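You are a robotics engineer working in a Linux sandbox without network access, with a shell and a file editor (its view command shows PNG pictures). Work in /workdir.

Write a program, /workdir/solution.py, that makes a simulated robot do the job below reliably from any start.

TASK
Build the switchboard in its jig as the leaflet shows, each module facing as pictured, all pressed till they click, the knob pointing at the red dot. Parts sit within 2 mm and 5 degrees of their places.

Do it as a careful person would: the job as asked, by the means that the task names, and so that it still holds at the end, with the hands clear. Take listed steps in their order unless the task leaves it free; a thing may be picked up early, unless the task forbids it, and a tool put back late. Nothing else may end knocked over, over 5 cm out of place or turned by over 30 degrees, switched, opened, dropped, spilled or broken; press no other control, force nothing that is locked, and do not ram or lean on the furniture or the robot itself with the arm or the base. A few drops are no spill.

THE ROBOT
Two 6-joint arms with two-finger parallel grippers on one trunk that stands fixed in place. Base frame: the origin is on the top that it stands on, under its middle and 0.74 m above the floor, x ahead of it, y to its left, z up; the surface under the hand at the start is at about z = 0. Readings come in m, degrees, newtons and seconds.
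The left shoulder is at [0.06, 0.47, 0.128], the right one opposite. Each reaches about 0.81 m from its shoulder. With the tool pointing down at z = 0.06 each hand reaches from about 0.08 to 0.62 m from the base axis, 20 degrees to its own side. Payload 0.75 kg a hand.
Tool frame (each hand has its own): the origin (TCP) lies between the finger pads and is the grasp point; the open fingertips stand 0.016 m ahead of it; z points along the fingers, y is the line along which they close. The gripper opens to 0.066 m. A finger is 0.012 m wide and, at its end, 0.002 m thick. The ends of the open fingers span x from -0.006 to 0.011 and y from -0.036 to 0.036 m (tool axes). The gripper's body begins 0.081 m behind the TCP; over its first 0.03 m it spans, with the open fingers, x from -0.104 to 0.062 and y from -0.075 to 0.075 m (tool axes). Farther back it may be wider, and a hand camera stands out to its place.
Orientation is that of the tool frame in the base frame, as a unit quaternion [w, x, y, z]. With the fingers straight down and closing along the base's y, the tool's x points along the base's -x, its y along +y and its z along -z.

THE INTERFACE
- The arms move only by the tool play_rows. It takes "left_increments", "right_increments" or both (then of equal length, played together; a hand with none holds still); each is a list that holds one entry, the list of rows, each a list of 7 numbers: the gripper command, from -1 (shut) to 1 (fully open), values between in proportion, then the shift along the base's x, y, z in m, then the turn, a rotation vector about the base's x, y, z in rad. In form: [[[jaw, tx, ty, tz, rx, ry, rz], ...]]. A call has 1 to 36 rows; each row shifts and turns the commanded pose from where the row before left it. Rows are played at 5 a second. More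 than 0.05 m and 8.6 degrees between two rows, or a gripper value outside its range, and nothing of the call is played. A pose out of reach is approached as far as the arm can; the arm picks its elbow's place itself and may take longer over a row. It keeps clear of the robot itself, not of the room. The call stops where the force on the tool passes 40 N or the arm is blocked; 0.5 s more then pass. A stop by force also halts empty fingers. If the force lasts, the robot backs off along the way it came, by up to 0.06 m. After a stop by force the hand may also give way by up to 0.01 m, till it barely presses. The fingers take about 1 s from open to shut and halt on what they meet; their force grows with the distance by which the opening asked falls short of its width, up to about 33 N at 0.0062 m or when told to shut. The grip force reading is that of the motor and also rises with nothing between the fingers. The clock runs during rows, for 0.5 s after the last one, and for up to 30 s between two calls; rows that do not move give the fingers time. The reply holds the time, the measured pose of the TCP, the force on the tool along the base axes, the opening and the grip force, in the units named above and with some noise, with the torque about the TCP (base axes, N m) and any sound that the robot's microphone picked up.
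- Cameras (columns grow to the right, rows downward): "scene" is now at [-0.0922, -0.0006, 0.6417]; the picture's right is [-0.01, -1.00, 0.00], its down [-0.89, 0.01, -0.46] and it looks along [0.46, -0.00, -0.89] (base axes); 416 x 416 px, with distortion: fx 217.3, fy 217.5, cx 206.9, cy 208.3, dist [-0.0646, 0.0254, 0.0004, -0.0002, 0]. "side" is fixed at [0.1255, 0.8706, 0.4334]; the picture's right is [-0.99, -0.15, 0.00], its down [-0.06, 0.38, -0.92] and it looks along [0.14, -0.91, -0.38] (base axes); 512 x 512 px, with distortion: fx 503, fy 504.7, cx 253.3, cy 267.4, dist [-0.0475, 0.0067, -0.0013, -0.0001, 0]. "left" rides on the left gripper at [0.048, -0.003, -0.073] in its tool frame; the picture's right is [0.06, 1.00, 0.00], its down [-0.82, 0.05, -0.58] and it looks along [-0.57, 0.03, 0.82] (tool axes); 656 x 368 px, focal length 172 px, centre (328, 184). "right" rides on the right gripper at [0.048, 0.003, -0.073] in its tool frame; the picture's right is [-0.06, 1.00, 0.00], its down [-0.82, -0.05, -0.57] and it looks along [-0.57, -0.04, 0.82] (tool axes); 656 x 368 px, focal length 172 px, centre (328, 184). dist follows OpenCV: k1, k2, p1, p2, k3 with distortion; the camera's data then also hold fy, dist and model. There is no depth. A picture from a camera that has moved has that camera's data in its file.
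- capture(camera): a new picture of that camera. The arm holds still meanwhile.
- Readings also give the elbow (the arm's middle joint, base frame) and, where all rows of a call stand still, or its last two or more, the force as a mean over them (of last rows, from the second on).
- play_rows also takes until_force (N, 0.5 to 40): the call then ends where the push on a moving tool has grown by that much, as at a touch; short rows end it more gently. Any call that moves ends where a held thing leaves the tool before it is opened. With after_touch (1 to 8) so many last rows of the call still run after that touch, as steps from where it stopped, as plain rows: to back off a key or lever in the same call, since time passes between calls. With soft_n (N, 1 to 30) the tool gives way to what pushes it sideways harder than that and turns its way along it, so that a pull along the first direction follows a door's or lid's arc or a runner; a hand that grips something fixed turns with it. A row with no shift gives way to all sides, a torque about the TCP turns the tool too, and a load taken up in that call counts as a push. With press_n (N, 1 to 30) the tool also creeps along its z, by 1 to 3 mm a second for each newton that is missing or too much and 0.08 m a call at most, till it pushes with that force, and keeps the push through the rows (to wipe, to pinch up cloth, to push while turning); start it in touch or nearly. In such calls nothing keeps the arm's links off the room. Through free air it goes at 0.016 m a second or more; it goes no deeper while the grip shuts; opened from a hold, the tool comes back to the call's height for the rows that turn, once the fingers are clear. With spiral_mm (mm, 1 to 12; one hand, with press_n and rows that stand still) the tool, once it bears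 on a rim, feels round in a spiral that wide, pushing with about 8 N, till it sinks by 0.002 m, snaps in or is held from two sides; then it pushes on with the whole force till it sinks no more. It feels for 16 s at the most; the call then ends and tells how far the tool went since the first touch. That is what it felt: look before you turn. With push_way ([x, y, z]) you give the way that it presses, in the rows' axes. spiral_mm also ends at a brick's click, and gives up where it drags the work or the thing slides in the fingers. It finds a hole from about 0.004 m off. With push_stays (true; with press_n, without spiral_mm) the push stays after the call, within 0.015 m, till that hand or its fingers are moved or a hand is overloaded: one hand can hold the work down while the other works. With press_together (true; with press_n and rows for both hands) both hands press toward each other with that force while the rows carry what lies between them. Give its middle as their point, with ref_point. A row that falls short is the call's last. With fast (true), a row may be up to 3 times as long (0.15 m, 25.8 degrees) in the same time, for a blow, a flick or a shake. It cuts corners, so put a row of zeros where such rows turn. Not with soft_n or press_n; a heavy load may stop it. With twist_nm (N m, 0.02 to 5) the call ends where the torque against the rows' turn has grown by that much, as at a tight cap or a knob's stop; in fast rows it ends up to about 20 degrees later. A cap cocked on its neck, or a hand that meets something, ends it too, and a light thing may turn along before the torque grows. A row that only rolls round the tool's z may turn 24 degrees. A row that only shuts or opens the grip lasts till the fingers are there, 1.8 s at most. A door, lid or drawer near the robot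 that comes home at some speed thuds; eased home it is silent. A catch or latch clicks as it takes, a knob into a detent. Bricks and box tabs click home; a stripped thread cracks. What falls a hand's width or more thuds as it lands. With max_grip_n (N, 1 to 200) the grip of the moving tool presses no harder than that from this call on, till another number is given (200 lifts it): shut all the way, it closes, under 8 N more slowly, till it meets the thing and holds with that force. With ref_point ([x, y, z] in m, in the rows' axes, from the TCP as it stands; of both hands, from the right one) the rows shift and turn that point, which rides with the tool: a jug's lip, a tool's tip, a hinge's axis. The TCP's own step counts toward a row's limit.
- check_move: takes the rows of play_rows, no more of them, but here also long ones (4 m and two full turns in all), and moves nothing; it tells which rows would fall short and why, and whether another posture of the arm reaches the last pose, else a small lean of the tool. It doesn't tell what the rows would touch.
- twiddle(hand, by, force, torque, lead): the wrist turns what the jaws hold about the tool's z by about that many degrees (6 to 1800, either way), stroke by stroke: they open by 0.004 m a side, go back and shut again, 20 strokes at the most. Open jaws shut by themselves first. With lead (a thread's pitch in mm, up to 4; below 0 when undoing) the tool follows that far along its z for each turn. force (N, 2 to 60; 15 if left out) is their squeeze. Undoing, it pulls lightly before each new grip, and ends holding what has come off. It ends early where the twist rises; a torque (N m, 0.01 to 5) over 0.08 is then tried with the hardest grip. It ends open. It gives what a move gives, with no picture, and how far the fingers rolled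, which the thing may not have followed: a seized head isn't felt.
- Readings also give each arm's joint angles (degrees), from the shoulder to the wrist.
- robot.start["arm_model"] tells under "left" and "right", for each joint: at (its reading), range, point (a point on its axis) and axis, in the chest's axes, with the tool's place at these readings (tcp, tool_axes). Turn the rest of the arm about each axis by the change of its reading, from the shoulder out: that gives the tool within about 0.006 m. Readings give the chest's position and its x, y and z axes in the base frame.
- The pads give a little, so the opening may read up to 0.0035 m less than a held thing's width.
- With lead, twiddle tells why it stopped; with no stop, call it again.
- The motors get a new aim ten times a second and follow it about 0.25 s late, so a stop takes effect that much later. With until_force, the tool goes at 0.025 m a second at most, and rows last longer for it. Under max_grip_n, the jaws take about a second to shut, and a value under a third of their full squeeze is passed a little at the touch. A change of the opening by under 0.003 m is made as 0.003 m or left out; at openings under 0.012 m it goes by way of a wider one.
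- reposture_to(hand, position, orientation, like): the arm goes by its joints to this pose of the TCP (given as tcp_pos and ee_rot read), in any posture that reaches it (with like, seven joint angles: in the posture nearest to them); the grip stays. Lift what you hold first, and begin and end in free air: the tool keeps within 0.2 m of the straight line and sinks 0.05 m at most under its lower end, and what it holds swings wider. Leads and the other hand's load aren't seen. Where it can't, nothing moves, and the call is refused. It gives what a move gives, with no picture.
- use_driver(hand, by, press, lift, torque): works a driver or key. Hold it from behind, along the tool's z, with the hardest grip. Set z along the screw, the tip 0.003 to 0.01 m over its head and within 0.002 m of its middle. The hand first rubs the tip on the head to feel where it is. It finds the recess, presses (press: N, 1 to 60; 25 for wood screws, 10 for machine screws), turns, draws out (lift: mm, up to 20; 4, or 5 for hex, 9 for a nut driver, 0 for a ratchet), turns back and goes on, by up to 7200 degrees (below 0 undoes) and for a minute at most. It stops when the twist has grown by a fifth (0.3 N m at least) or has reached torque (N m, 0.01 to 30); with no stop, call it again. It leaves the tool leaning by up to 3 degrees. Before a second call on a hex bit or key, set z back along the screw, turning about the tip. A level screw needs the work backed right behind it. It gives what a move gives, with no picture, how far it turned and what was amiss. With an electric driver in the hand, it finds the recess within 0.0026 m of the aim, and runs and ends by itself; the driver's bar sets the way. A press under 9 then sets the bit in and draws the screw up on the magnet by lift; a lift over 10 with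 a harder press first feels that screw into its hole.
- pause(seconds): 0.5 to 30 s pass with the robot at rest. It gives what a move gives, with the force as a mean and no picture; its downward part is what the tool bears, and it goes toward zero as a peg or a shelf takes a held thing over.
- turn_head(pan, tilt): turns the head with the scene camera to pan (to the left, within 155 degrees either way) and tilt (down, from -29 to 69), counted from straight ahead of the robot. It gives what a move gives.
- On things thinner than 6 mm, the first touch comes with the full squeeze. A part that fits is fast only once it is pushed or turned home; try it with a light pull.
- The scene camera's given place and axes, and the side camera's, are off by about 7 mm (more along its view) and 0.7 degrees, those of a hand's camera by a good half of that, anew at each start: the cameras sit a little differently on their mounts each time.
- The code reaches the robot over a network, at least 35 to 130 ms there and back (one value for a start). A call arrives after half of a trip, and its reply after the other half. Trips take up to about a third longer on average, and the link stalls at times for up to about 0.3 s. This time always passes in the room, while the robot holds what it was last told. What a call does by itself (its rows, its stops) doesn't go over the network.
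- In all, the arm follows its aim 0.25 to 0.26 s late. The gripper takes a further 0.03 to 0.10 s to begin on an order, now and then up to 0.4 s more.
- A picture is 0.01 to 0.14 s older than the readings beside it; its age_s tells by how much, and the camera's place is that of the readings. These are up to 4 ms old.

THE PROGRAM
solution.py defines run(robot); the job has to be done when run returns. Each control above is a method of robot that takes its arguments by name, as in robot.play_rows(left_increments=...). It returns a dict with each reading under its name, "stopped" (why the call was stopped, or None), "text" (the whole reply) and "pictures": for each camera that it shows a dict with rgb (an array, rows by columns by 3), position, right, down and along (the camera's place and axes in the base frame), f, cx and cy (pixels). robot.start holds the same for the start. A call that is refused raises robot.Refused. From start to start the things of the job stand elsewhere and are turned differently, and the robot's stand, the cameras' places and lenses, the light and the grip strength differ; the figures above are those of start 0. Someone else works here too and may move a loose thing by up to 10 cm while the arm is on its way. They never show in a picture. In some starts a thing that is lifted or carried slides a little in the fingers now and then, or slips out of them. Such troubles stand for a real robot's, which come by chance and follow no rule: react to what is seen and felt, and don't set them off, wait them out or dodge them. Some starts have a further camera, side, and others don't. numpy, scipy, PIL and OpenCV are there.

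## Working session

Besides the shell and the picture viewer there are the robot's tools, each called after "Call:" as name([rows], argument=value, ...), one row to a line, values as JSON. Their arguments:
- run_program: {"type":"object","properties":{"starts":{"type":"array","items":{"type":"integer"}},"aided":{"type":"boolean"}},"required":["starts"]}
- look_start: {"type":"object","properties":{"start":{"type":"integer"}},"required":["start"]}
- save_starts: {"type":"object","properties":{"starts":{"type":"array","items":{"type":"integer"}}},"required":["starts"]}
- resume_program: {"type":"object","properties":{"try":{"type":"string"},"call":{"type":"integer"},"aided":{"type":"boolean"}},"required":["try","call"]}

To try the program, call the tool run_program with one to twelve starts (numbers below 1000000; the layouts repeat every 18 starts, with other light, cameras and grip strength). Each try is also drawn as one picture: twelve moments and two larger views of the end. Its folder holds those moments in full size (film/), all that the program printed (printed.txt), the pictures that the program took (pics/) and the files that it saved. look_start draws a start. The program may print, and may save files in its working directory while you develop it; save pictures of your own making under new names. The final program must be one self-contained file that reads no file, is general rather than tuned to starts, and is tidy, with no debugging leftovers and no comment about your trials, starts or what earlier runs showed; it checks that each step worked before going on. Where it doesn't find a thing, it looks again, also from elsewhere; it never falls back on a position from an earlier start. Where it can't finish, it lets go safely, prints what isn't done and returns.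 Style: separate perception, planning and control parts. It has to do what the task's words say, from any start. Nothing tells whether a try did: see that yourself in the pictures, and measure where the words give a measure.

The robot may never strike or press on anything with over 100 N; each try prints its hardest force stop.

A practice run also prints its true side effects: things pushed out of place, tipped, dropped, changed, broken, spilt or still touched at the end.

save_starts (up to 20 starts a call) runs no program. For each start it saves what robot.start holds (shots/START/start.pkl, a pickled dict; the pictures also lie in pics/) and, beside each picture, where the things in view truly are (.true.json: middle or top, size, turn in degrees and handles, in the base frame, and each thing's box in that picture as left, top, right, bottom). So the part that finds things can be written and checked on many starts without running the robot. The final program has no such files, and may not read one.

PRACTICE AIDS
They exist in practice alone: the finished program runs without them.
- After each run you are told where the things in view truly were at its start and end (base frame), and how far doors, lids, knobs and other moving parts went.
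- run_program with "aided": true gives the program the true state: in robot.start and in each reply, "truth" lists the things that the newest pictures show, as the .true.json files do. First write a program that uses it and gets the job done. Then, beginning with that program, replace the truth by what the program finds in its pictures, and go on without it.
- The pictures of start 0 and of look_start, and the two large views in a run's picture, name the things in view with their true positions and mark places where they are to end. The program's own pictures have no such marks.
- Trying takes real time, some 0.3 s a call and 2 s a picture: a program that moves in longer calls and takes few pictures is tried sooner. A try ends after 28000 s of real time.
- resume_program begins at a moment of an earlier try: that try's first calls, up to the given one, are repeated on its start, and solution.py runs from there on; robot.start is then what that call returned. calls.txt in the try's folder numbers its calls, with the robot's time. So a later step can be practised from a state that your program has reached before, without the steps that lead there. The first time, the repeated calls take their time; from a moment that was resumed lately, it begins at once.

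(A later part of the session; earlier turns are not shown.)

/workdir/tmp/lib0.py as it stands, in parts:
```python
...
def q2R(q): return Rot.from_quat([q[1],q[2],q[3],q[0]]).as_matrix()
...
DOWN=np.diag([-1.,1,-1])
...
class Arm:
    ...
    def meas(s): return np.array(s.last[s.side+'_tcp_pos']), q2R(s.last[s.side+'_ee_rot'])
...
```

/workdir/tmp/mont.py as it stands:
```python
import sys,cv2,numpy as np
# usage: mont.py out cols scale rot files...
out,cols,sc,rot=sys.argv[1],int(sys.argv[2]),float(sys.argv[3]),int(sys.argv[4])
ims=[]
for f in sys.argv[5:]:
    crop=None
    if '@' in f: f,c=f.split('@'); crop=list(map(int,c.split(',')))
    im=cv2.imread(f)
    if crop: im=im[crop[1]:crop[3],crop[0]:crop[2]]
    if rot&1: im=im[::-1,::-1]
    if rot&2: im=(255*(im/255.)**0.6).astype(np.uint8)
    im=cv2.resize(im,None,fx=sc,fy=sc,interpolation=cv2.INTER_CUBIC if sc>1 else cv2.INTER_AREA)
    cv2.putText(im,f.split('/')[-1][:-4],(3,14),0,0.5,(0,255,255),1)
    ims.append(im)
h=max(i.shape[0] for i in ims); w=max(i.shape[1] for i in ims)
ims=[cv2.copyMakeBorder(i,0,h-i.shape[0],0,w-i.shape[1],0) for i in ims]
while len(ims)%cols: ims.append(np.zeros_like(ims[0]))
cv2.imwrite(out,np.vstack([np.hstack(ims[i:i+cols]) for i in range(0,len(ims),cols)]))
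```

View /workdir/tmp/a.png

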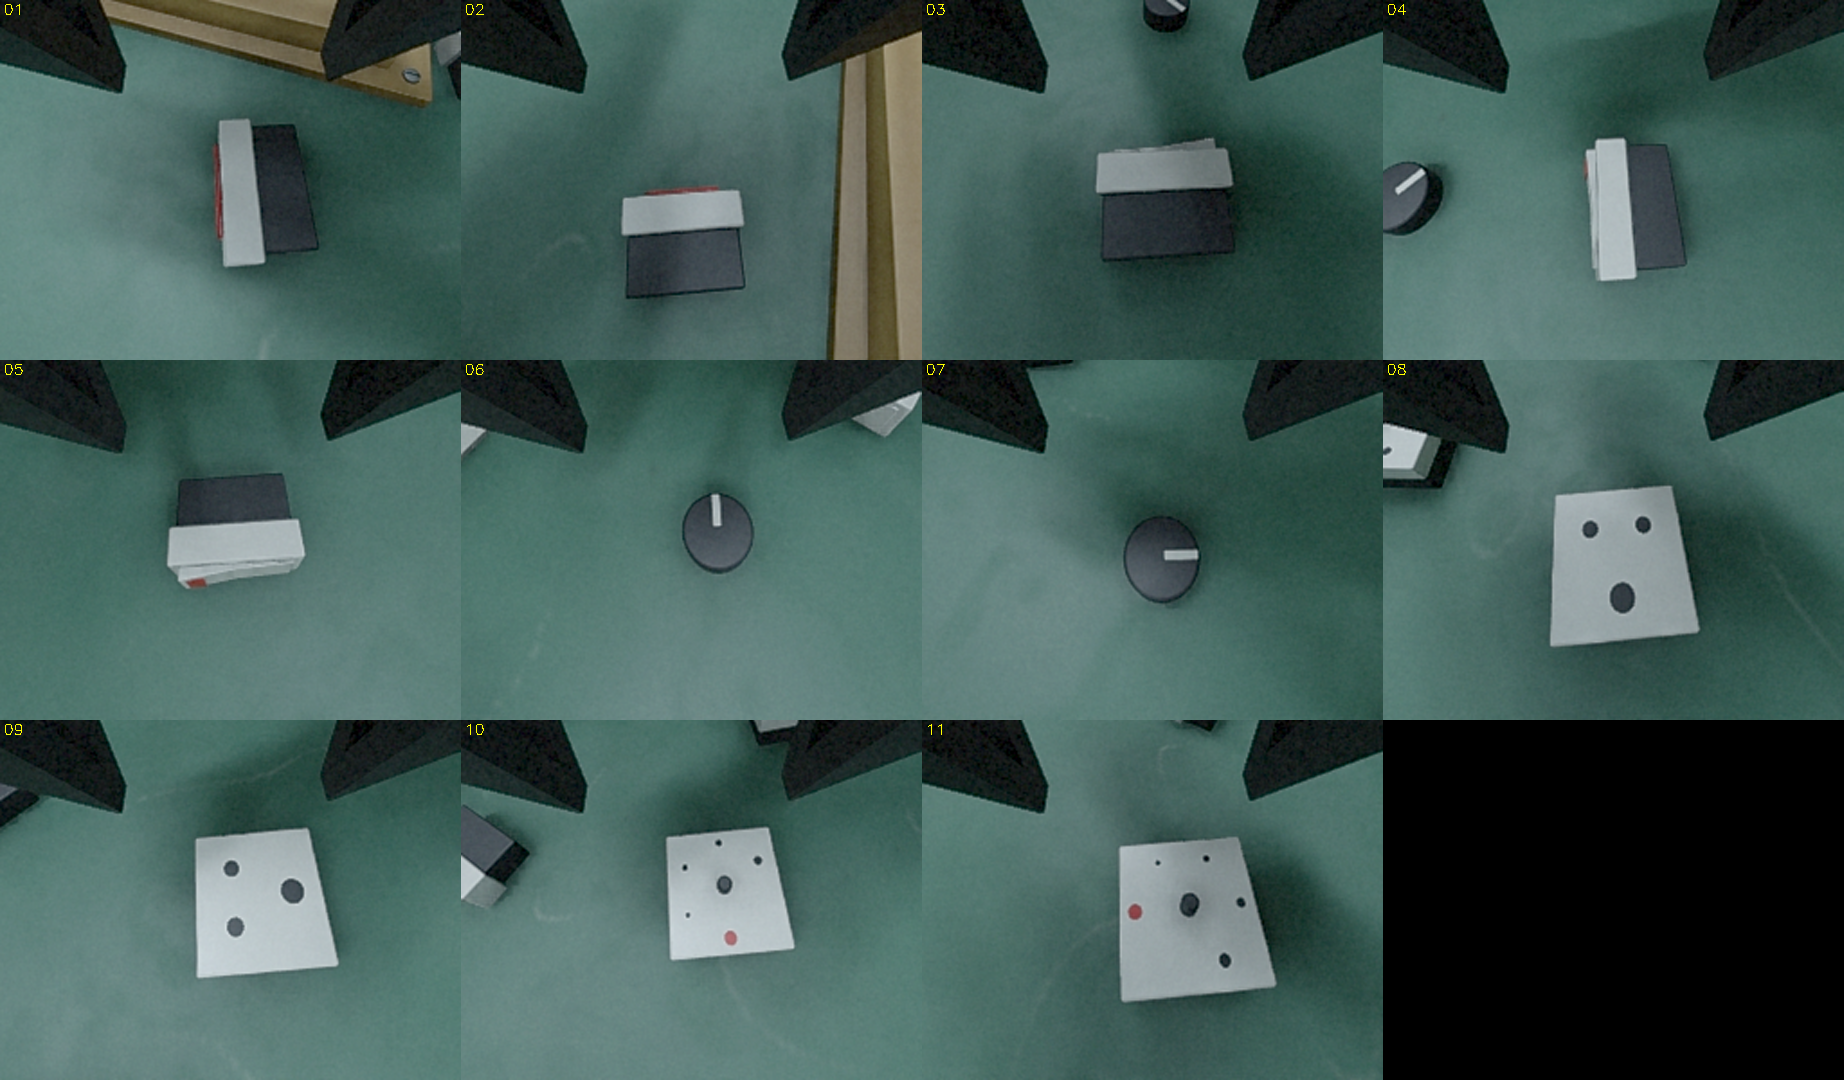

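```bash
cd /workdir; python3 tmp/mont.py tmp/a.png 2 1.4 3 $(for i in 12 13 15 17 18 20 21 23 24 25; do echo d3/$i.png@0,0,656,240; done);  python3 tmp/mont.py tmp/b.png 2 1.2 2 d3/27.png d3/28.png
```

```text
(no output)
```

View /workdir/tmp/a.png

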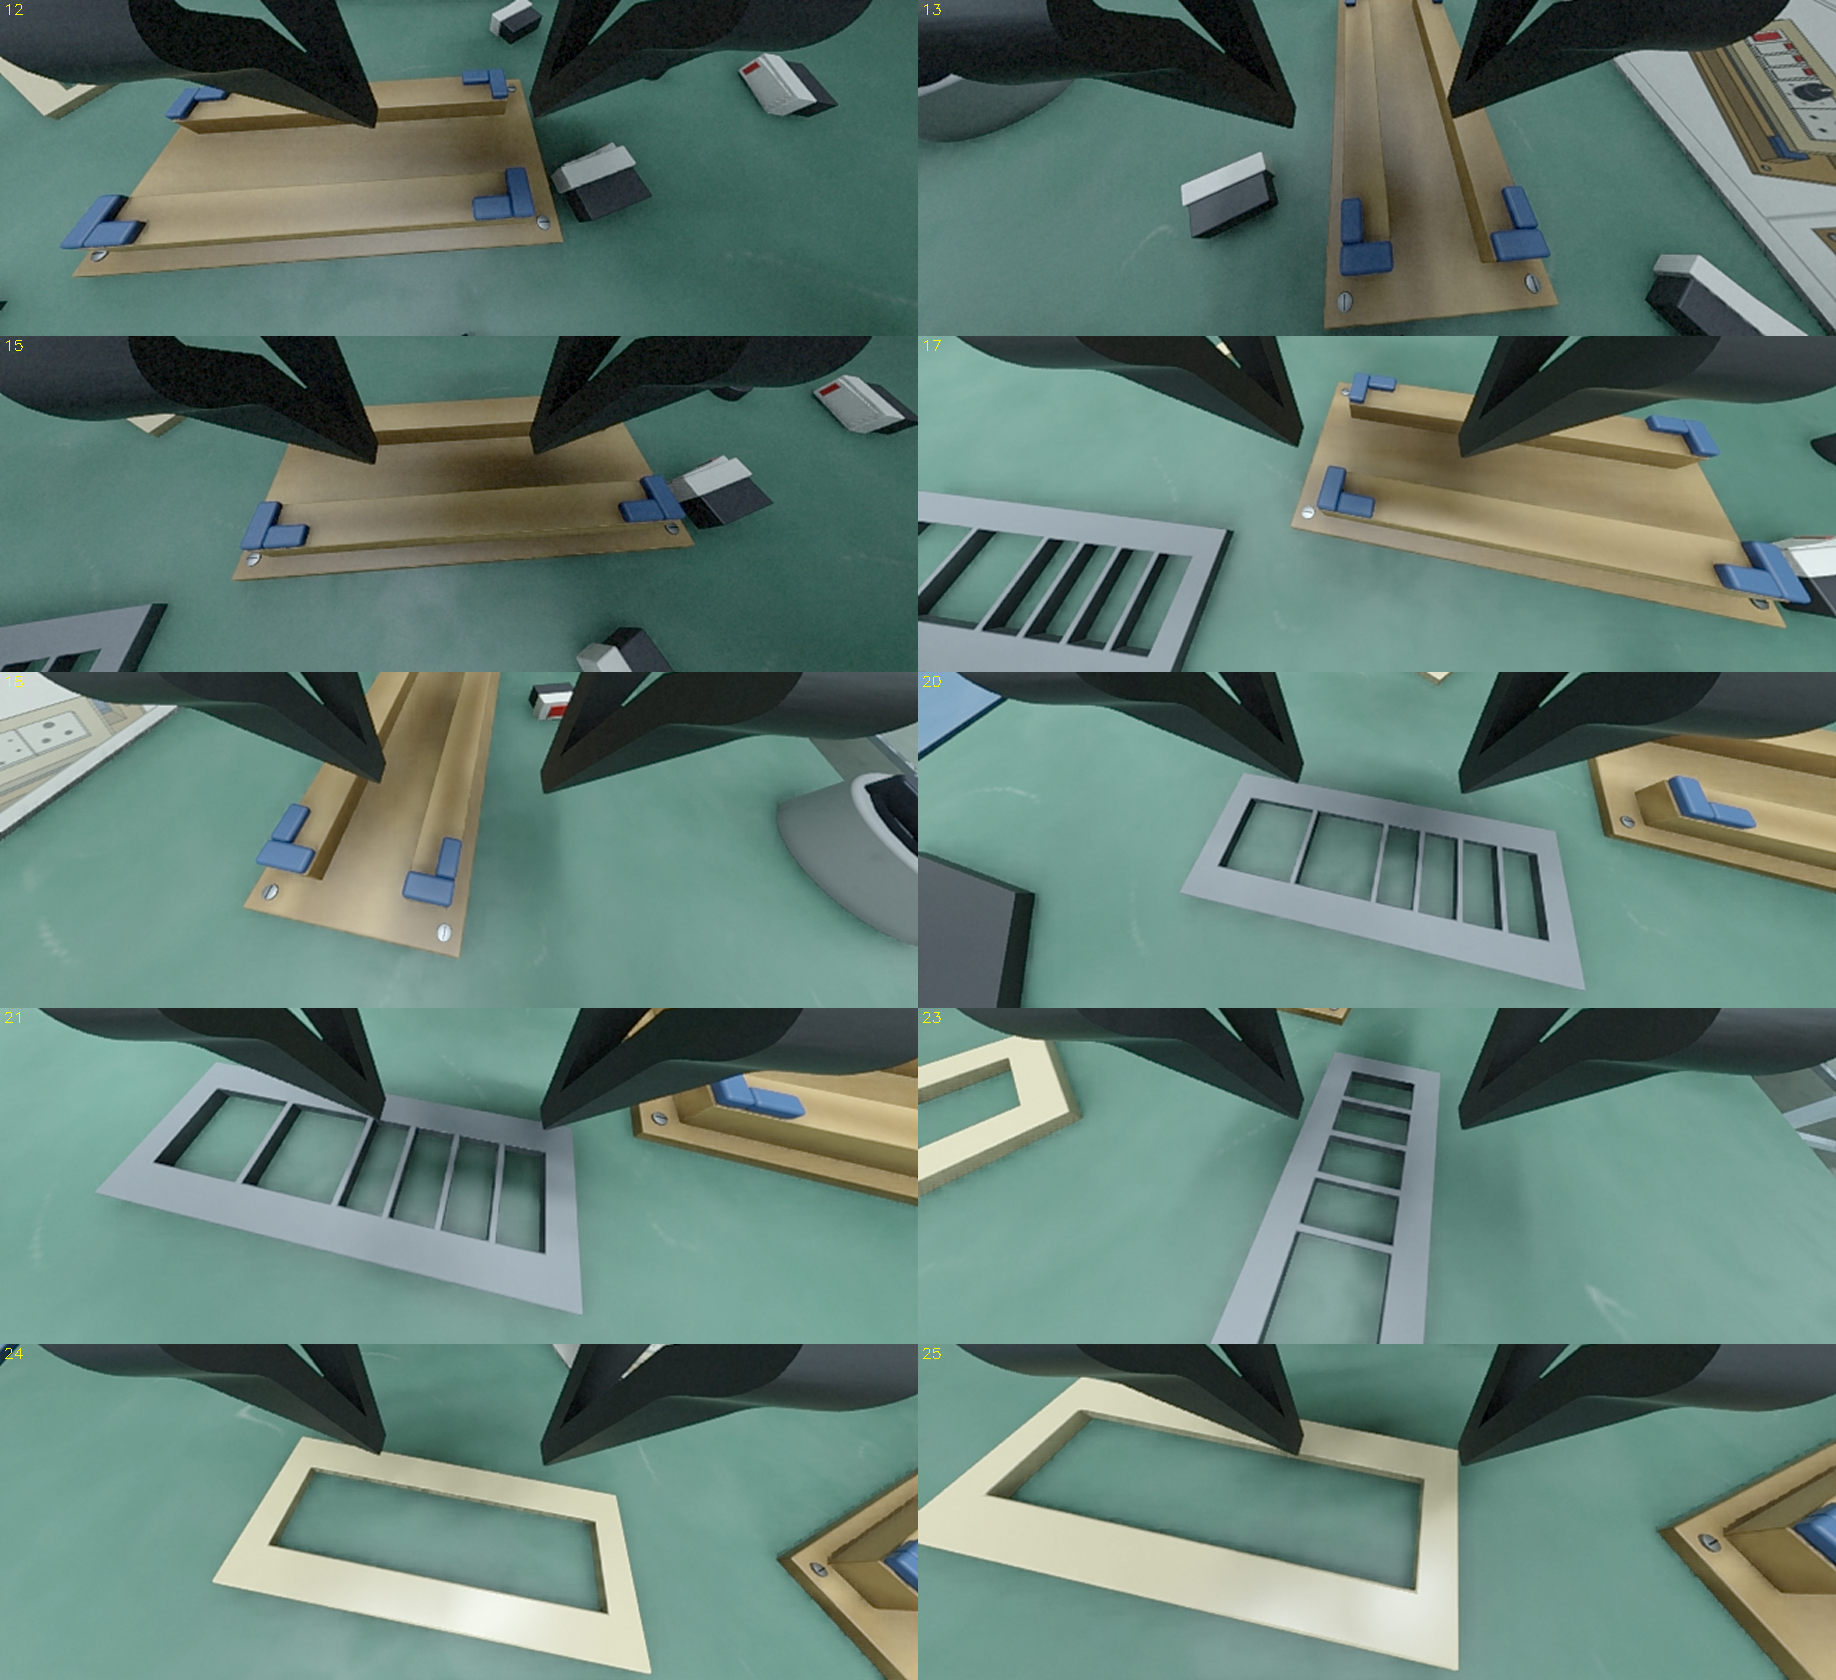

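View /workdir/tmp/b.png

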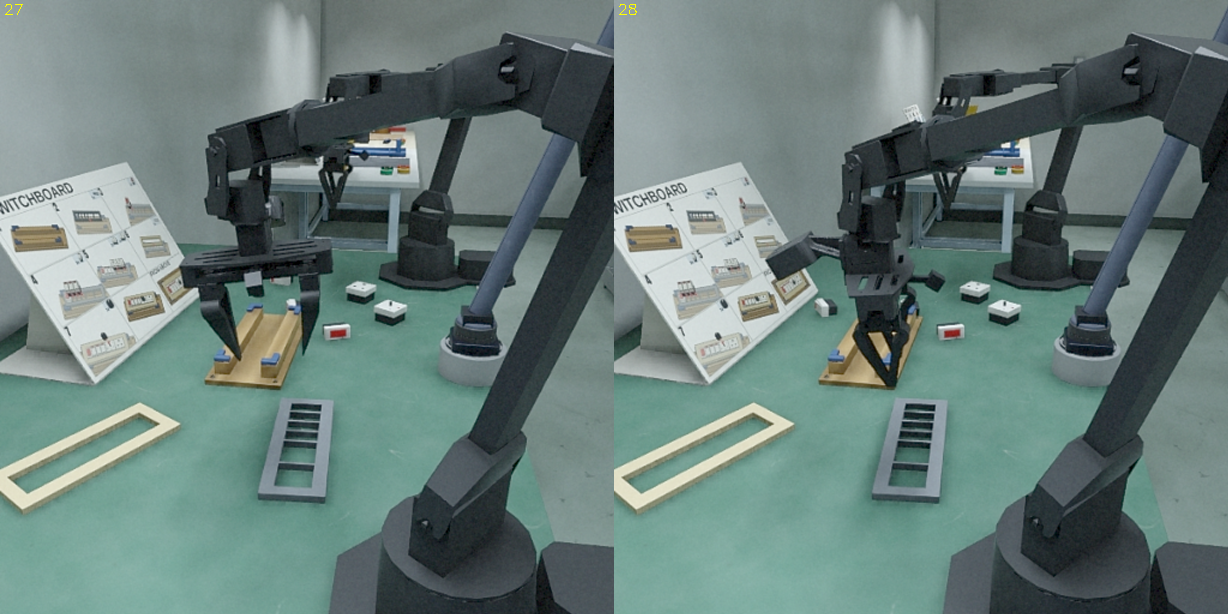

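```bash
cd /workdir; cat tmp/lib0.py > solution.py; cat >> solution.py <<'E'
def run(robot):
    R=Arm(robot,'right'); rec=[]
    def go(p,Rt=None,**k):
        r=R.go(p,Rt,quiet=True,**k); pm,Rm=R.meas()
        R.p=np.array(p,float); R.R=R.R if Rt is None else Rt
        rec.append((R.p.copy(),R.R.copy(),{k:v for k,v in r.items() if k!='pictures'}))
        print('t',r['clock'],'cmd',np.round(R.p*1000,1),'err',np.round((pm-R.p)*1000,1),np.round(np.degrees(Rot.from_matrix(Rm@R.R.T).as_rotvec()),1),r['right_force'],r['right_joint angles'])
    c=np.array([0.3,-0.1,0.12])
    go(c,DOWN,hold=0)
    for i in range(3): go(c,hold=3)
    for ax in (2,0,1):
        print('axis',ax)
        for d in [2]*8+[-2]*12:
            c=c.copy(); c[ax]+=d*0.001; go(c,hold=0)
    print('big')
    for d in (0.06,-0.06,0.06,-0.06):
        c=c+[0,0,d]; go(c,hold=0); go(c,hold=4)
    print('slow')
    for d in (0.06,-0.06):
        c=c+[0,0,d]; go(c,hold=0,step=0.005); go(c,hold=4)
    pickle.dump(rec,open('rec.pkl','wb'))
E
```

```text
(no output)
```

Call:
run_program(starts=[0])

```text
start 0: the program ran to its end; ended at 75 s after 76 calls; force stops 0; side effects: none; picture: runs/004_start0/film.png
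truly, at the start (base frame, m): module grid middle [0.228, 0.243, 0.005], turned 94.0 degrees; pilot light middle [0.222, -0.102, 0.011], turned -67.0 degrees; rocker switch middle [0.31, -0.195, 0.011], turned -166.0 degrees; rocker switch middle [0.371, -0.369, 0.011], turned -105.0 degrees; rocker switch middle [0.471, -0.175, 0.011], turned -147.0 degrees; fan regulator middle [0.13, -0.191, 0.019], turned 57.0 degrees; outlet module middle [0.192, -0.292, 0.015], turned 153.0 degrees; regulator knob middle [0.404, -0.283, 0.007], turned -153.0 degrees; face plate middle [0.48, 0.301, 0.005], turned -120.0 degrees; switchboard leaflet middle [0.633, -0.078, 0.133], turned -95.0 degrees
truly, at the end (base frame, m): module grid middle [0.228, 0.243, 0.005], turned 94.0 degrees; pilot light middle [0.222, -0.102, 0.011], turned -67.0 degrees; rocker switch middle [0.31, -0.195, 0.011], turned -166.0 degrees; rocker switch middle [0.371, -0.369, 0.011], turned -105.0 degrees; rocker switch middle [0.471, -0.175, 0.011], turned -147.0 degrees; fan regulator middle [0.13, -0.191, 0.019], turned 57.0 degrees; outlet module middle [0.192, -0.292, 0.015], turned 153.0 degrees; regulator knob middle [0.404, -0.283, 0.007], turned -153.0 degrees; face plate middle [0.48, 0.301, 0.005], turned -120.0 degrees; switchboard leaflet middle [0.633, -0.078, 0.133], turned -95.0 degrees
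5.6, 0.5] [58.5, 19.3, 0.0, 87.3, -0.1, 74.2, 58.6]
t 50.1 cmd [292. -96. 112.] err [-1.1 -0.8 -7.7] [-1.   0.5 -0.1] [3.3, 7.3, 0.1] [58.3, 19.3, 0.0, 87.6, -0.1, 74.1, 58.4]
t 50.9 cmd [292. -98. 112.] err [-1.5 -1.  -8.4] [-1.1  0.5 -0.1] [3.6, 6.5, 0.7] [58.2, 19.1, 0.0, 88.1, -0.1, 74.0, 58.3]
t 51.8 cmd [ 292. -100.  112.] err [-1.4 -1.2 -8. ] [-1.1  0.5 -0.1] [3.5, 5.5, 0.7] [58.0, 18.7, 0.0, 88.6, -0.1, 73.9, 58.1]
t 52.6 cmd [ 292. -102.  112.] err [-2.2 -1.4 -7.2] [-1.1  0.5 -0.1] [3.9, 6.1, 0.4] [58.0, 18.3, 0.0, 89.1, -0.1, 73.8, 58.1]
t 53.4 cmd [ 292. -104.  112.] err [-1.8 -1.6 -7.7] [-1.1  0.5 -0.1] [2.8, 5.3, 1.2] [57.8, 18.0, 0.0, 89.6, -0.1, 73.6, 57.9]
t 54.2 cmd [ 292. -106.  112.] err [-2.3 -0.4 -7.2] [-1.1  0.5 -0.1] [3.3, 6.8, 1.2] [57.8, 17.8, 0.0, 89.9, -0.1, 73.5, 57.9]
t 55.0 cmd [ 292. -108.  112.] err [-1.7 -1.1 -7.6] [-1.1  0.5 -0.1] [5.0, 5.0, 0.1] [57.5, 17.5, 0.0, 90.5, -0.1, 73.3, 57.6]
big
t 56.0 cmd [ 292. -108.  172.] err [ -2.   -1.7 -13.1] [-1.3  0.7 -0.1] [0.1, -0.4, -3.7] [57.5, 15.1, 0.0, 83.2, -0.1, 83.2, 57.5]
t 57.6 cmd [ 292. -108.  172.] err [ -1.7  -1.8 -11.6] [-1.3  0.7 -0.1] [0.0, -0.6, -3.7] [57.5, 15.1, 0.0, 83.0, -0.1, 83.4, 57.5]
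t 58.6 cmd [ 292. -108.  112.] err [-1.8 -1.6  7.2] [ 0.5 -0.5 -0.1] [0.0, 0.4, 1.6] [57.5, 15.4, 0.0, 90.6, -0.1, 73.4, 57.5]
t 60.3 cmd [ 292. -108.  112.] err [-1.9 -1.7  6.1] [ 0.5 -0.5 -0.1] [0.6, 1.8, 2.9] [57.5, 15.4, 0.0, 90.8, -0.1, 73.1, 57.5]
t 61.3 cmd [ 292. -108.  172.] err [ -2.3  -2.9 -13.4] [-1.3  0.7 -0.1] [-0.7, -1.0, -3.0] [57.5, 14.9, 0.0, 83.6, -0.1, 83.0, 57.5]
t 62.9 cmd [ 292. -108.  172.] err [ -2.2  -2.6 -11.7] [-1.3  0.7 -0.1] [-0.3, -0.2, -3.7] [57.4, 14.9, 0.0, 83.3, -0.1, 83.3, 57.5]
t 63.9 cmd [ 292. -108.  112.] err [-1.3 -1.4  6.8] [ 0.5 -0.5 -0.1] [1.0, 1.3, 2.8] [57.4, 15.4, 0.0, 90.6, -0.1, 73.3, 57.5]
t 65.5 cmd [ 292. -108.  112.] err [-1.2 -1.7  5.6] [ 0.5 -0.5 -0.1] [0.6, 1.4, 1.9] [57.4, 15.5, 0.0, 90.8, -0.1, 73.1, 57.5]
slow
t 68.5 cmd [ 292. -108.  172.] err [ -0.7  -0.8 -13.5] [-1.4  0.7 -0.1] [-0.4, 0.0, -4.7] [57.4, 15.5, 0.0, 82.8, -0.1, 83.3, 57.5]
t 70.2 cmd [ 292. -108.  172.] err [ -0.2  -0.7 -12.1] [-1.3  0.7 -0.1] [-0.5, 0.4, -4.0] [57.4, 15.5, 0.0, 82.6, -0.1, 83.4, 57.5]
t 73.2 cmd [ 292. -108.  112.] err [-0.4 -0.9  7.2] [ 0.5 -0.5 -0.1] [0.6, 0.9, 2.2] [57.4, 15.6, 0.0, 90.3, -0.1, 73.5, 57.5]
t 74.8 cmd [ 292. -108.  112.] err [-0.4 -1.1  6.9] [ 0.5 -0.5 -0.1] [0.6, 1.8, 2.1] [57.4, 15.6, 0.0, 90.4, -0.1, 73.4, 57.5]
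```

```bash
cd /workdir; cat runs/004_start0/printed.txt | sed 's/  */ /g; s/, 0.0,/,/'
```

```text
t 1.4 cmd [ 300. -100. 120.] err [-0.1 -1.7 8.5] [ 0.3 -0.2 -0.1] [0.7, 1.5, 3.0] [56.9, 17.3, 85.9, 0.0, 76.4, 57.0]
t 2.8 cmd [ 300. -100. 120.] err [-0.5 -1.1 6.4] [ 0.3 -0.2 -0.1] [-0.2, 0.3, 2.0] [57.0, 17.5, 86.0, 0.0, 76.1, 57.1]
t 4.3 cmd [ 300. -100. 120.] err [-0.6 -1.2 6. ] [ 0.2 -0.2 -0.1] [0.5, 0.5, 2.2] [57.0, 17.5, 86.1, 0.0, 76.1, 57.1]
t 5.7 cmd [ 300. -100. 120.] err [-0.6 -1.2 5.8] [ 0.2 -0.2 -0.1] [0.4, -0.8, 2.5] [57.1, 17.5, 86.1, 0.0, 76.1, 57.1]
axis 2
t 6.5 cmd [ 300. -100. 122.] err [-0.6 -1.2 3.6] [ 0.2 -0.2 -0.1] [-0.2, 0.6, 0.1] [57.1, 17.5, 86.1, -0.1, 76.1, 57.1]
t 7.3 cmd [ 300. -100. 124.] err [-1. -1.7 1.5] [ 0. -0.1 -0.1] [-0.3, -2.5, -0.6] [57.1, 17.5, 86.1, -0.1, 76.3, 57.1]
t 8.1 cmd [ 300. -100. 126.] err [-1.7 -2.4 -0.4] [-0.2 0. -0.1] [-3.5, -3.9, -2.1] [57.1, 17.5, 86.1, -0.1, 76.5, 57.1]
t 8.9 cmd [ 300. -100. 128.] err [-1.9 -2.9 -1.4] [-0.5 0.1 -0.1] [-3.0, -4.5, -3.2] [57.1, 17.6, 85.9, -0.1, 76.9, 57.1]
t 9.8 cmd [ 300. -100. 130.] err [-1.7 -2.9 -1.8] [-0.5 0.2 -0.1] [-2.6, -3.8, -2.0] [57.1, 17.6, 85.5, -0.1, 77.4, 57.1]
t 10.6 cmd [ 300. -100. 132.] err [-1.5 -2.3 -1.9] [-0.5 0.2 -0.1] [-3.0, -4.2, -1.9] [57.1, 17.6, 85.2, -0.1, 77.8, 57.1]
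t 11.5 cmd [ 300. -100. 134.] err [-1.9 -2.9 -3.6] [-0.6 0.3 -0.1] [-2.2, -2.9, -2.9] [57.1, 17.6, 85.1, -0.1, 78.0, 57.1]
t 12.3 cmd [ 300. -100. 136.] err [-1.8 -2.7 -5.4] [-0.6 0.2 -0.1] [-1.2, -3.9, -2.3] [57.1, 17.6, 85.0, -0.1, 78.0, 57.1]
t 13.1 cmd [ 300. -100. 134.] err [-1.7 -2.6 -3.2] [-0.5 0.2 -0.1] [0.2, 0.7, -0.2] [57.1, 17.6, 85.0, -0.1, 78.0, 57.1]
t 13.9 cmd [ 300. -100. 132.] err [-1.3 -1.7 -0.7] [-0.3 0.1 -0.1] [-0.1, -0.5, -0.3] [57.1, 17.6, 85.0, -0.1, 77.8, 57.1]
t 14.8 cmd [ 300. -100. 130.] err [-0.6 -0.9 1.3] [-0.1 -0.1 -0.1] [2.9, 2.6, 2.1] [57.1, 17.6, 85.0, -0.1, 77.5, 57.1]
t 15.6 cmd [ 300. -100. 128.] err [-0.7 -1. 1.8] [ 0. -0.1 -0.1] [2.8, 2.9, 1.9] [57.1, 17.5, 85.3, -0.1, 77.1, 57.1]
t 16.4 cmd [ 300. -100. 126.] err [-0.4 -0.5 3.5] [ 0.1 -0.2 -0.1] [2.0, 3.1, 3.0] [57.1, 17.6, 85.3, -0.1, 76.9, 57.1]
t 17.2 cmd [ 300. -100. 124.] err [-0.5 -1. 2.9] [ 0.1 -0.2 -0.1] [1.4, 2.7, 2.4] [57.1, 17.5, 85.9, -0.1, 76.4, 57.1]
t 18.0 cmd [ 300. -100. 122.] err [-0.9 -1.4 2.9] [ 0.2 -0.2 -0.1] [1.0, 1.4, 1.6] [57.1, 17.6, 86.2, -0.1, 76.0, 57.1]
t 18.8 cmd [ 300. -100. 120.] err [-0.5 -0.6 4.6] [ 0.3 -0.3 -0.1] [1.7, 2.9, 2.2] [57.1, 17.6, 86.3, -0.1, 75.7, 57.1]
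t 19.6 cmd [ 300. -100. 118.] err [-0.9 -1.4 4.5] [ 0.3 -0.3 -0.1] [0.8, 2.1, 2.4] [57.1, 17.6, 86.7, -0.1, 75.4, 57.1]
t 20.4 cmd [ 300. -100. 116.] err [-0.5 -0.6 5.8] [ 0.5 -0.5 -0.1] [0.7, 1.7, 2.0] [57.1, 17.6, 86.8, -0.1, 75.0, 57.1]
t 21.3 cmd [ 300. -100. 114.] err [-0.6 -0.7 6.3] [ 0.6 -0.5 -0.1] [0.4, 1.1, 2.5] [57.1, 17.6, 87.1, -0.1, 74.6, 57.1]
t 22.2 cmd [ 300. -100. 112.] err [ 0.1 -0.3 6.3] [ 0.5 -0.5 -0.1] [1.1, 1.2, 2.9] [57.1, 17.8, 87.2, -0.1, 74.4, 57.1]
axis 0
t 23.0 cmd [ 302. -100. 112.] err [-1.6 -1.1 5. ] [ 0.5 -0.3 -0.1] [-1.7, -0.7, 0.2] [57.0, 17.8, 87.4, -0.1, 74.2, 57.0]
t 23.8 cmd [ 304. -100. 112.] err [-2.4 -2. 4.8] [ 0.5 -0.3 -0.1] [-1.1, -1.3, 1.2] [56.8, 17.8, 87.4, -0.1, 74.2, 56.8]
t 24.6 cmd [ 306. -100. 112.] err [-3.3 -2.9 3. ] [ 0.2 -0.2 -0.1] [-3.3, -3.5, -1.2] [56.6, 18.1, 87.4, -0.1, 74.2, 56.6]
t 25.4 cmd [ 308. -100. 112.] err [-2.9 -3.4 1.3] [ 0.1 -0.2 -0.1] [-3.1, -5.6, -1.6] [56.3, 18.4, 87.2, -0.1, 74.2, 56.4]
t 26.2 cmd [ 310. -100. 112.] err [-2.8 -3.3 0.7] [ 0.1 -0.2 -0.1] [-4.0, -5.0, -0.3] [56.1, 18.7, 86.9, -0.1, 74.2, 56.2]
t 27.1 cmd [ 312. -100. 112.] err [-2.8 -2.6 1.3] [ 0.2 -0.2 -0.1] [-3.7, -5.3, -1.7] [55.9, 18.9, 86.4, -0.1, 74.4, 56.0]
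t 27.9 cmd [ 314. -100. 112.] err [-3.5 -3. 1.9] [ 0.2 -0.2 -0.1] [-4.4, -5.8, -0.9] [55.7, 19.0, 86.2, -0.1, 74.5, 55.8]
t 28.8 cmd [ 316. -100. 112.] err [-3.1 -3. 1.7] [ 0.2 -0.2 -0.1] [-3.9, -5.3, -2.8] [55.5, 19.2, 85.9, -0.1, 74.6, 55.5]
t 29.6 cmd [ 314. -100. 112.] err [-0.6 -2.1 2.4] [ 0.2 -0.2 -0.1] [-1.5, -2.5, -0.5] [55.5, 19.3, 85.6, -0.1, 74.7, 55.5]
t 30.5 cmd [ 312. -100. 112.] err [ 0.5 -1.8 2.4] [ 0.2 -0.2 -0.1] [0.7, 1.7, 1.8] [55.6, 19.3, 85.7, -0.1, 74.7, 55.6]
t 31.3 cmd [ 310. -100. 112.] err [ 0.8 -1.6 1.7] [ 0.1 -0.2 -0.1] [2.1, 2.0, 1.0] [55.8, 19.3, 85.8, -0.1, 74.7, 55.9]
t 32.2 cmd [ 308. -100. 112.] err [ 0.6 -2. 0.1] [-0.1 0. -0.1] [2.7, 3.0, 1.8] [56.0, 19.3, 86.1, -0.1, 74.7, 56.0]
t 33.0 cmd [ 306. -100. 112.] err [-0.1 -2.3 -2.3] [-0.5 0.1 -0.1] [3.3, 3.7, 1.4] [56.3, 19.3, 86.6, -0.1, 74.5, 56.3]
t 33.9 cmd [ 304. -100. 112.] err [ 0.3 -3. -4.1] [-0.6 0.3 -0.1] [3.3, 4.4, 0.4] [56.4, 19.3, 87.0, -0.1, 74.5, 56.5]
t 34.7 cmd [ 302. -100. 112.] err [ 0.2 -2.5 -5. ] [-0.7 0.3 -0.1] [3.6, 5.9, 0.6] [56.7, 19.2, 87.2, -0.1, 74.3, 56.7]
t 35.5 cmd [ 300. -100. 112.] err [ 0.3 -1.9 -5.8] [-0.8 0.5 -0.1] [4.1, 5.5, 0.8] [56.9, 19.2, 87.4, -0.1, 74.2, 56.9]
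t 36.3 cmd [ 298. -100. 112.] err [ 0. -1.8 -6.9] [-0.9 0.5 -0.1] [3.1, 6.0, 0.3] [57.2, 19.2, 87.7, -0.1, 74.2, 57.2]
t 37.1 cmd [ 296. -100. 112.] err [ 0.3 -1.6 -8.1] [-1. 0.5 -0.1] [3.9, 6.0, 0.5] [57.4, 19.2, 88.0, -0.1, 74.0, 57.4]
t 37.9 cmd [ 294. -100. 112.] err [-0.1 -2.5 -8.4] [-1. 0.6 -0.1] [4.1, 5.8, 0.6] [57.5, 18.9, 88.4, -0.1, 73.9, 57.6]
t 38.7 cmd [ 292. -100. 112.] err [ 0.3 -2.5 -8.1] [-1. 0.5 -0.1] [4.3, 5.9, 0.7] [57.8, 18.7, 88.7, -0.1, 73.8, 57.8]
axis 1
t 39.5 cmd [292. -98. 112.] err [-0.8 -3.8 -8. ] [-1. 0.5 -0.1] [2.2, 2.5, -0.7] [57.9, 18.7, 88.7, -0.1, 73.8, 58.0]
t 40.4 cmd [292. -96. 112.] err [-1.6 -5.3 -7.6] [-1. 0.5 -0.1] [0.1, -0.7, -1.5] [58.0, 18.6, 88.7, -0.1, 73.8, 58.1]
t 41.2 cmd [292. -94. 112.] err [-1.4 -5.8 -6.5] [-0.8 0.3 -0.1] [-1.8, -2.9, -1.8] [58.1, 18.6, 88.4, -0.1, 73.8, 58.2]
t 42.0 cmd [292. -92. 112.] err [-1.6 -4.7 -3.7] [-0.3 0.1 -0.1] [-2.1, -3.5, -2.6] [58.4, 18.6, 87.9, -0.1, 73.9, 58.4]
t 42.8 cmd [292. -90. 112.] err [-1. -4.8 -1.4] [-0.1 -0.1 -0.1] [-3.6, -5.1, -1.8] [58.4, 18.6, 87.4, -0.1, 74.0, 58.5]
t 43.6 cmd [292. -88. 112.] err [-1.7 -5.2 0.4] [ 0.1 -0.2 -0.1] [-3.4, -6.0, -1.8] [58.6, 18.6, 87.1, -0.1, 74.1, 58.7]
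t 44.4 cmd [292. -86. 112.] err [-1.9 -4.4 0.9] [ 0.2 -0.3 -0.1] [-2.4, -5.8, -1.7] [58.8, 18.9, 86.5, -0.1, 74.3, 58.8]
t 45.2 cmd [292. -84. 112.] err [-1.4 -4.1 1.6] [ 0.2 -0.3 -0.1] [-2.6, -5.8, -1.2] [58.9, 19.3, 85.8, -0.1, 74.6, 59.0]
t 46.1 cmd [292. -86. 112.] err [-1.3 -1.8 2. ] [ 0.2 -0.3 -0.1] [-0.4, -0.4, 0.1] [58.9, 19.4, 85.6, -0.1, 74.7, 59.0]
t 46.9 cmd [292. -88. 112.] err [-1.6 -0.3 1.4] [ 0.1 -0.2 -0.1] [1.6, 3.1, 1.9] [58.9, 19.4, 85.8, -0.1, 74.7, 59.0]
t 47.7 cmd [292. -90. 112.] err [-2.2 -0.2 -0.5] [-0.2 0. -0.1] [3.4, 4.5, 1.6] [58.9, 19.4, 86.2, -0.1, 74.7, 58.9]
t 48.5 cmd [292. -92. 112.] err [-1.7 -0.5 -3.6] [-0.5 0.1 -0.1] [2.5, 4.6, 1.8] [58.7, 19.3, 86.8, -0.1, 74.4, 58.8]
t 49.3 cmd [292. -94. 112.] err [-1.7 -0.9 -6.3] [-0.7 0.3 -0.1] [3.4, 5.6, 0.5] [58.5, 19.3, 87.3, -0.1, 74.2, 58.6]
t 50.1 cmd [292. -96. 112.] err [-1.1 -0.8 -7.7] [-1. 0.5 -0.1] [3.3, 7.3, 0.1] [58.3, 19.3, 87.6, -0.1, 74.1, 58.4]
t 50.9 cmd [292. -98. 112.] err [-1.5 -1. -8.4] [-1.1 0.5 -0.1] [3.6, 6.5, 0.7] [58.2, 19.1, 88.1, -0.1, 74.0, 58.3]
t 51.8 cmd [ 292. -100. 112.] err [-1.4 -1.2 -8. ] [-1.1 0.5 -0.1] [3.5, 5.5, 0.7] [58.0, 18.7, 88.6, -0.1, 73.9, 58.1]
t 52.6 cmd [ 292. -102. 112.] err [-2.2 -1.4 -7.2] [-1.1 0.5 -0.1] [3.9, 6.1, 0.4] [58.0, 18.3, 89.1, -0.1, 73.8, 58.1]
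t 53.4 cmd [ 292. -104. 112.] err [-1.8 -1.6 -7.7] [-1.1 0.5 -0.1] [2.8, 5.3, 1.2] [57.8, 18.0, 89.6, -0.1, 73.6, 57.9]
t 54.2 cmd [ 292. -106. 112.] err [-2.3 -0.4 -7.2] [-1.1 0.5 -0.1] [3.3, 6.8, 1.2] [57.8, 17.8, 89.9, -0.1, 73.5, 57.9]
t 55.0 cmd [ 292. -108. 112.] err [-1.7 -1.1 -7.6] [-1.1 0.5 -0.1] [5.0, 5.0, 0.1] [57.5, 17.5, 90.5, -0.1, 73.3, 57.6]
big
t 56.0 cmd [ 292. -108. 172.] err [ -2. -1.7 -13.1] [-1.3 0.7 -0.1] [0.1, -0.4, -3.7] [57.5, 15.1, 83.2, -0.1, 83.2, 57.5]
t 57.6 cmd [ 292. -108. 172.] err [ -1.7 -1.8 -11.6] [-1.3 0.7 -0.1] [0.0, -0.6, -3.7] [57.5, 15.1, 83.0, -0.1, 83.4, 57.5]
t 58.6 cmd [ 292. -108. 112.] err [-1.8 -1.6 7.2] [ 0.5 -0.5 -0.1] [0.0, 0.4, 1.6] [57.5, 15.4, 90.6, -0.1, 73.4, 57.5]
t 60.3 cmd [ 292. -108. 112.] err [-1.9 -1.7 6.1] [ 0.5 -0.5 -0.1] [0.6, 1.8, 2.9] [57.5, 15.4, 90.8, -0.1, 73.1, 57.5]
t 61.3 cmd [ 292. -108. 172.] err [ -2.3 -2.9 -13.4] [-1.3 0.7 -0.1] [-0.7, -1.0, -3.0] [57.5, 14.9, 83.6, -0.1, 83.0, 57.5]
t 62.9 cmd [ 292. -108. 172.] err [ -2.2 -2.6 -11.7] [-1.3 0.7 -0.1] [-0.3, -0.2, -3.7] [57.4, 14.9, 83.3, -0.1, 83.3, 57.5]
t 63.9 cmd [ 292. -108. 112.] err [-1.3 -1.4 6.8] [ 0.5 -0.5 -0.1] [1.0, 1.3, 2.8] [57.4, 15.4, 90.6, -0.1, 73.3, 57.5]
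t 65.5 cmd [ 292. -108. 112.] err [-1.2 -1.7 5.6] [ 0.5 -0.5 -0.1] [0.6, 1.4, 1.9] [57.4, 15.5, 90.8, -0.1, 73.1, 57.5]
slow
t 68.5 cmd [ 292. -108. 172.] err [ -0.7 -0.8 -13.5] [-1.4 0.7 -0.1] [-0.4, -4.7] [57.4, 15.5, 0.0, 82.8, -0.1, 83.3, 57.5]
t 70.2 cmd [ 292. -108. 172.] err [ -0.2 -0.7 -12.1] [-1.3 0.7 -0.1] [-0.5, 0.4, -4.0] [57.4, 15.5, 82.6, -0.1, 83.4, 57.5]
t 73.2 cmd [ 292. -108. 112.] err [-0.4 -0.9 7.2] [ 0.5 -0.5 -0.1] [0.6, 0.9, 2.2] [57.4, 15.6, 90.3, -0.1, 73.5, 57.5]
t 74.8 cmd [ 292. -108. 112.] err [-0.4 -1.1 6.9] [ 0.5 -0.5 -0.1] [0.6, 1.8, 2.1] [57.4, 15.6, 90.4, -0.1, 73.4, 57.5]
```

```bash
cd /workdir; cat > tmp/kin.py <<'E'
import numpy as np
from scipy.spatial.transform import Rotation as Rot
def expm(w):
    t=np.linalg.norm(w)
    if t<1e-12: return np.eye(3)
    k=w/t; K=np.array([[0,-k[2],k[1]],[k[2],0,-k[0]],[-k[1],k[0],0]])
    return np.eye(3)+np.sin(t)*K+(1-np.cos(t))*K@K
class Kin:
    def __init__(s,start,side):
        m=start['arm_model'][side]; idx=[0,1,3,4,5,6]
        o=np.array(start['chest position'])
        s.q0=np.radians(m['at'])[idx]; s.ax=np.array(m['axis'])[idx]; s.ax/=np.linalg.norm(s.ax,axis=1)[:,None]
        s.pt=np.array(m['point'])[idx]+o; s.p0=np.array(m['tcp'])+o; s.R0=Rot.from_matrix(np.array(m['tool_axes']).T).as_matrix()
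    def fk(s,q,jac=False):
        R=np.eye(3); t=np.zeros(3); A=[];P=[]
        for i in range(6):
            A.append(R@s.ax[i]); P.append(R@s.pt[i]+t)
            E=expm(s.ax[i]*(q[i]-s.q0[i])); t=t+R@(s.pt[i]-E@s.pt[i]); R=R@E
        p=R@s.p0+t; Rt=R@s.R0
        if not jac: return p,Rt
        A=np.array(A);P=np.array(P)
        return p,Rt,np.vstack([np.cross(A,p-P).T,A.T])
    def ik(s,p,R,q):
        q=np.array(q,float)
        for _ in range(30):
            pp,RR,J=s.fk(q,True); e=np.r_[p-pp,Rot.from_matrix(R@RR.T).as_rotvec()]
            q+=np.linalg.solve(J.T@J+1e-8*np.eye(6),J.T@e)
            if np.abs(e).max()<1e-7: break
        return q
E
cat > tmp/an.py <<'E'
import pickle,sys; sys.path.insert(0,'tmp')
from kin import *; from lib0 import q2R
st=pickle.load(open('shots/0/start.pkl','rb')); K=Kin(st,'right')
rec=pickle.load(open('runs/004_start0/rec.pkl','rb'))
np.set_printoptions(precision=2,suppress=True,linewidth=200)
prev=None
for i,(p,R,r) in enumerate(rec):
    qr=np.radians(r['right_joint angles'])[[0,1,3,4,5,6]]
    qm=K.ik(np.array(r['right_tcp_pos']),q2R(r['right_ee_rot']),qr); qc=K.ik(p,R,qr)
    if prev is not None and (i%3==0 or i>63): print(i,'dq',np.degrees(qm-prev),'cmd-meas',np.degrees(qc-qm),'read-ik',np.abs(np.degrees(qr-qm)).max().round(2))
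    prev=qm
print('--- run 3')
for e in pickle.load(open('runs/003_start0/log.pkl','rb'))[1:26:3]:
    side=e['cam']; r=e['state']; K=Kin(st,side); qr=np.radians(r[side+'_joint angles'])[[0,1,3,4,5,6]]
    p,R=K.fk(qr); print((p-r[side+'_tcp_pos'])*1000, np.degrees(qr))
print(K.pt,K.ax,K.p0)
E
python3 tmp/an.py
```

```text
3 dq [ 0.    0.01  0.03 -0.   -0.03  0.  ] cmd-meas [-0.01  0.73  0.04  0.07 -0.45 -0.14] read-ik 0.08
6 dq [ 0.04 -0.02  0.01 -0.03  0.26  0.05] cmd-meas [-0.07  0.41 -0.7   0.13  0.1  -0.22] read-ik 0.07
9 dq [ 0.02  0.03 -0.42  0.    0.39  0.02] cmd-meas [-0.03  0.1  -0.53  0.06 -0.08 -0.15] read-ik 0.08
12 dq [-0.03 -0.05  0.03  0.06 -0.08 -0.05] cmd-meas [-0.03  0.12 -0.81  0.06  0.18 -0.15] read-ik 0.17
15 dq [-0.02 -0.03  0.33  0.06 -0.4  -0.04] cmd-meas [-0.05  0.35 -0.18  0.1  -0.11 -0.19] read-ik 0.04
18 dq [-0.01 -0.08  0.51  0.06 -0.53 -0.03] cmd-meas [-0.03  0.66 -0.42  0.07  0.08 -0.16] read-ik 0.14
21 dq [ 0.03  0.1  -0.01 -0.04 -0.25  0.04] cmd-meas [-0.07  0.84 -0.14  0.14 -0.07 -0.22] read-ik 0.08
24 dq [-0.13  0.01  0.24  0.1  -0.19 -0.16] cmd-meas [-0.11  0.96 -0.48  0.04  0.09 -0.24] read-ik 0.11
27 dq [-0.27  0.32 -0.15 -0.06 -0.08 -0.25] cmd-meas [-0.12  1.04 -1.34  0.13  0.52 -0.27] read-ik 0.06
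30 dq [-0.17  0.04 -0.19  0.    0.14 -0.17] cmd-meas [-0.18  1.14 -1.38  0.06  0.56 -0.31] read-ik 0.08
33 dq [ 0.12 -0.05  0.08 -0.   -0.03  0.12] cmd-meas [ 0.16  0.56 -0.38  0.06  0.15  0.03] read-ik 0.09
36 dq [ 0.31  0.03  0.44 -0.1  -0.11  0.34] cmd-meas [ 0.08 -0.04 -0.39  0.16 -0.01 -0.08] read-ik 0.08
39 dq [0.23 0.05 0.09 0.04 0.02 0.22] cmd-meas [ 0.14 -0.65 -0.17  0.06 -0.11  0.01] read-ik 0.13
42 dq [ 0.16 -0.32  0.55  0.1  -0.17  0.13] cmd-meas [ 0.13 -0.82 -0.42  0.07  0.07 -0.  ] read-ik 0.08
45 dq [ 0.12 -0.02 -0.04  0.    0.07  0.12] cmd-meas [ 0.12 -0.15 -1.29  0.16  0.32 -0.04] read-ik 0.05
48 dq [ 0.1   0.03 -0.5  -0.08  0.16  0.12] cmd-meas [ 0.14  0.76 -1.45  0.16  0.65 -0.02] read-ik 0.09
51 dq [ 0.1   0.38 -0.72 -0.    0.34  0.1 ] cmd-meas [ 0.04  1.12 -1.42  0.18  0.67 -0.12] read-ik 0.1
54 dq [-0.07  0.    0.37  0.02  0.04 -0.07] cmd-meas [-0.28  0.09 -0.24  0.12 -0.05 -0.43] read-ik 0.05
57 dq [-0.16  0.07  0.18 -0.09  0.1  -0.13] cmd-meas [-0.14 -0.91 -0.14  0.16 -0.06 -0.29] read-ik 0.11
60 dq [-0.06 -0.46  0.55 -0.   -0.09 -0.06] cmd-meas [-0.25 -0.75 -0.31  0.23 -0.16 -0.43] read-ik 0.08
63 dq [-0.26 -0.33  0.59 -0.01 -0.25 -0.26] cmd-meas [-0.22 -0.87 -0.22  0.24 -0.12 -0.4 ] read-ik 0.09
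64 dq [-0.07 -2.38 -7.17  0.14  9.76 -0.12] cmd-meas [-0.15 -0.82 -1.35  0.1   0.73 -0.27] read-ik 0.14
65 dq [-0.04 -0.03 -0.25 -0.    0.28 -0.04] cmd-meas [-0.11 -0.79 -1.1   0.1   0.46 -0.23] read-ik 0.07
66 dq [ 0.05  0.32  7.57 -0.05 -9.96  0.07] cmd-meas [-0.15  1.22 -0.38  0.15 -0.21 -0.31] read-ik 0.08
67 dq [ 0.    0.03  0.17 -0.   -0.2   0.  ] cmd-meas [-0.16  1.18 -0.55  0.15 -0.   -0.31] read-ik 0.08
68 dq [-0.06 -0.55 -7.11  0.05  9.73 -0.08] cmd-meas [-0.1  -0.6  -1.73  0.1   0.89 -0.22] read-ik 0.09
69 dq [ 0.01  0.01 -0.34  0.    0.33  0.01] cmd-meas [-0.11 -0.61 -1.38  0.1   0.56 -0.23] read-ik 0.06
70 dq [ 0.    0.6   7.22 -0.05 -9.89  0.03] cmd-meas [-0.11  1.11 -0.31  0.15 -0.18 -0.27] read-ik 0.12
71 dq [-0.03  0.03  0.2   0.   -0.23 -0.03] cmd-meas [-0.08  1.09 -0.5   0.15  0.05 -0.23] read-ik 0.08
72 dq [ 0.02 -0.06 -7.9  -0.02 10.12  0.  ] cmd-meas [-0.1  -1.18 -0.9   0.16  0.55 -0.23] read-ik 0.05
73 dq [-0.08 -0.04 -0.22  0.06  0.16 -0.08] cmd-meas [-0.02 -1.14 -0.68  0.1   0.39 -0.15] read-ik 0.08
74 dq [ 0.03  0.22  7.63 -0.04 -9.91  0.05] cmd-meas [-0.05  0.97 -0.01  0.15 -0.32 -0.2 ] read-ik 0.07
75 dq [-0.01 -0.02  0.08  0.   -0.07 -0.01] cmd-meas [-0.03  0.98 -0.09  0.15 -0.26 -0.19] read-ik 0.09
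--- run 3
[ 0.04 -0.3   0.14] [63.1 18.4 97.3  0.3 63.6 40.1]
[-0.34  0.01 -0.06] [ 16.6   6.6 112.   -2.3  61.3  32.6]
[-0.41  0.11  0.25] [27.5 21.2 95.7  1.8 64.8 -3. ]
[0.13 0.12 0.48] [ 68.1  -8.4 128.    1.1  58.6 100.7]
[-0.23 -0.07  0.6 ] [ 55.4  20.7  86.9   1.6  72.1 -35. ]
[ 0.28 -0.14  0.33] [58.5 28.5 64.3 -1.3 88.5 58.5]
[-0.52 -0.08 -0.49] [61.  39.1 55.1  0.1 85.8 60.7]
[-0.06 -0.03  0.31] [ 42.2  -6.6 134.    0.2  51.6  45.8]
[0.07 0.03 0.32] [30.2 29.1 83.4  0.9 67.2 -0.1]
[[0.06 0.47 0.08]
 [0.06 0.47 0.13]
 [0.15 0.36 0.4 ]
 [0.27 0.2  0.42]
 [0.33 0.12 0.42]
 [0.33 0.12 0.32]] [[ 0.    0.   -1.  ]
 [ 0.79  0.62  0.  ]
 [ 0.79  0.62  0.  ]
 [-0.62  0.78 -0.08]
 [ 0.79  0.62 -0.  ]
 [ 0.01 -0.01  1.  ]] [0.33 0.12 0.22]
```

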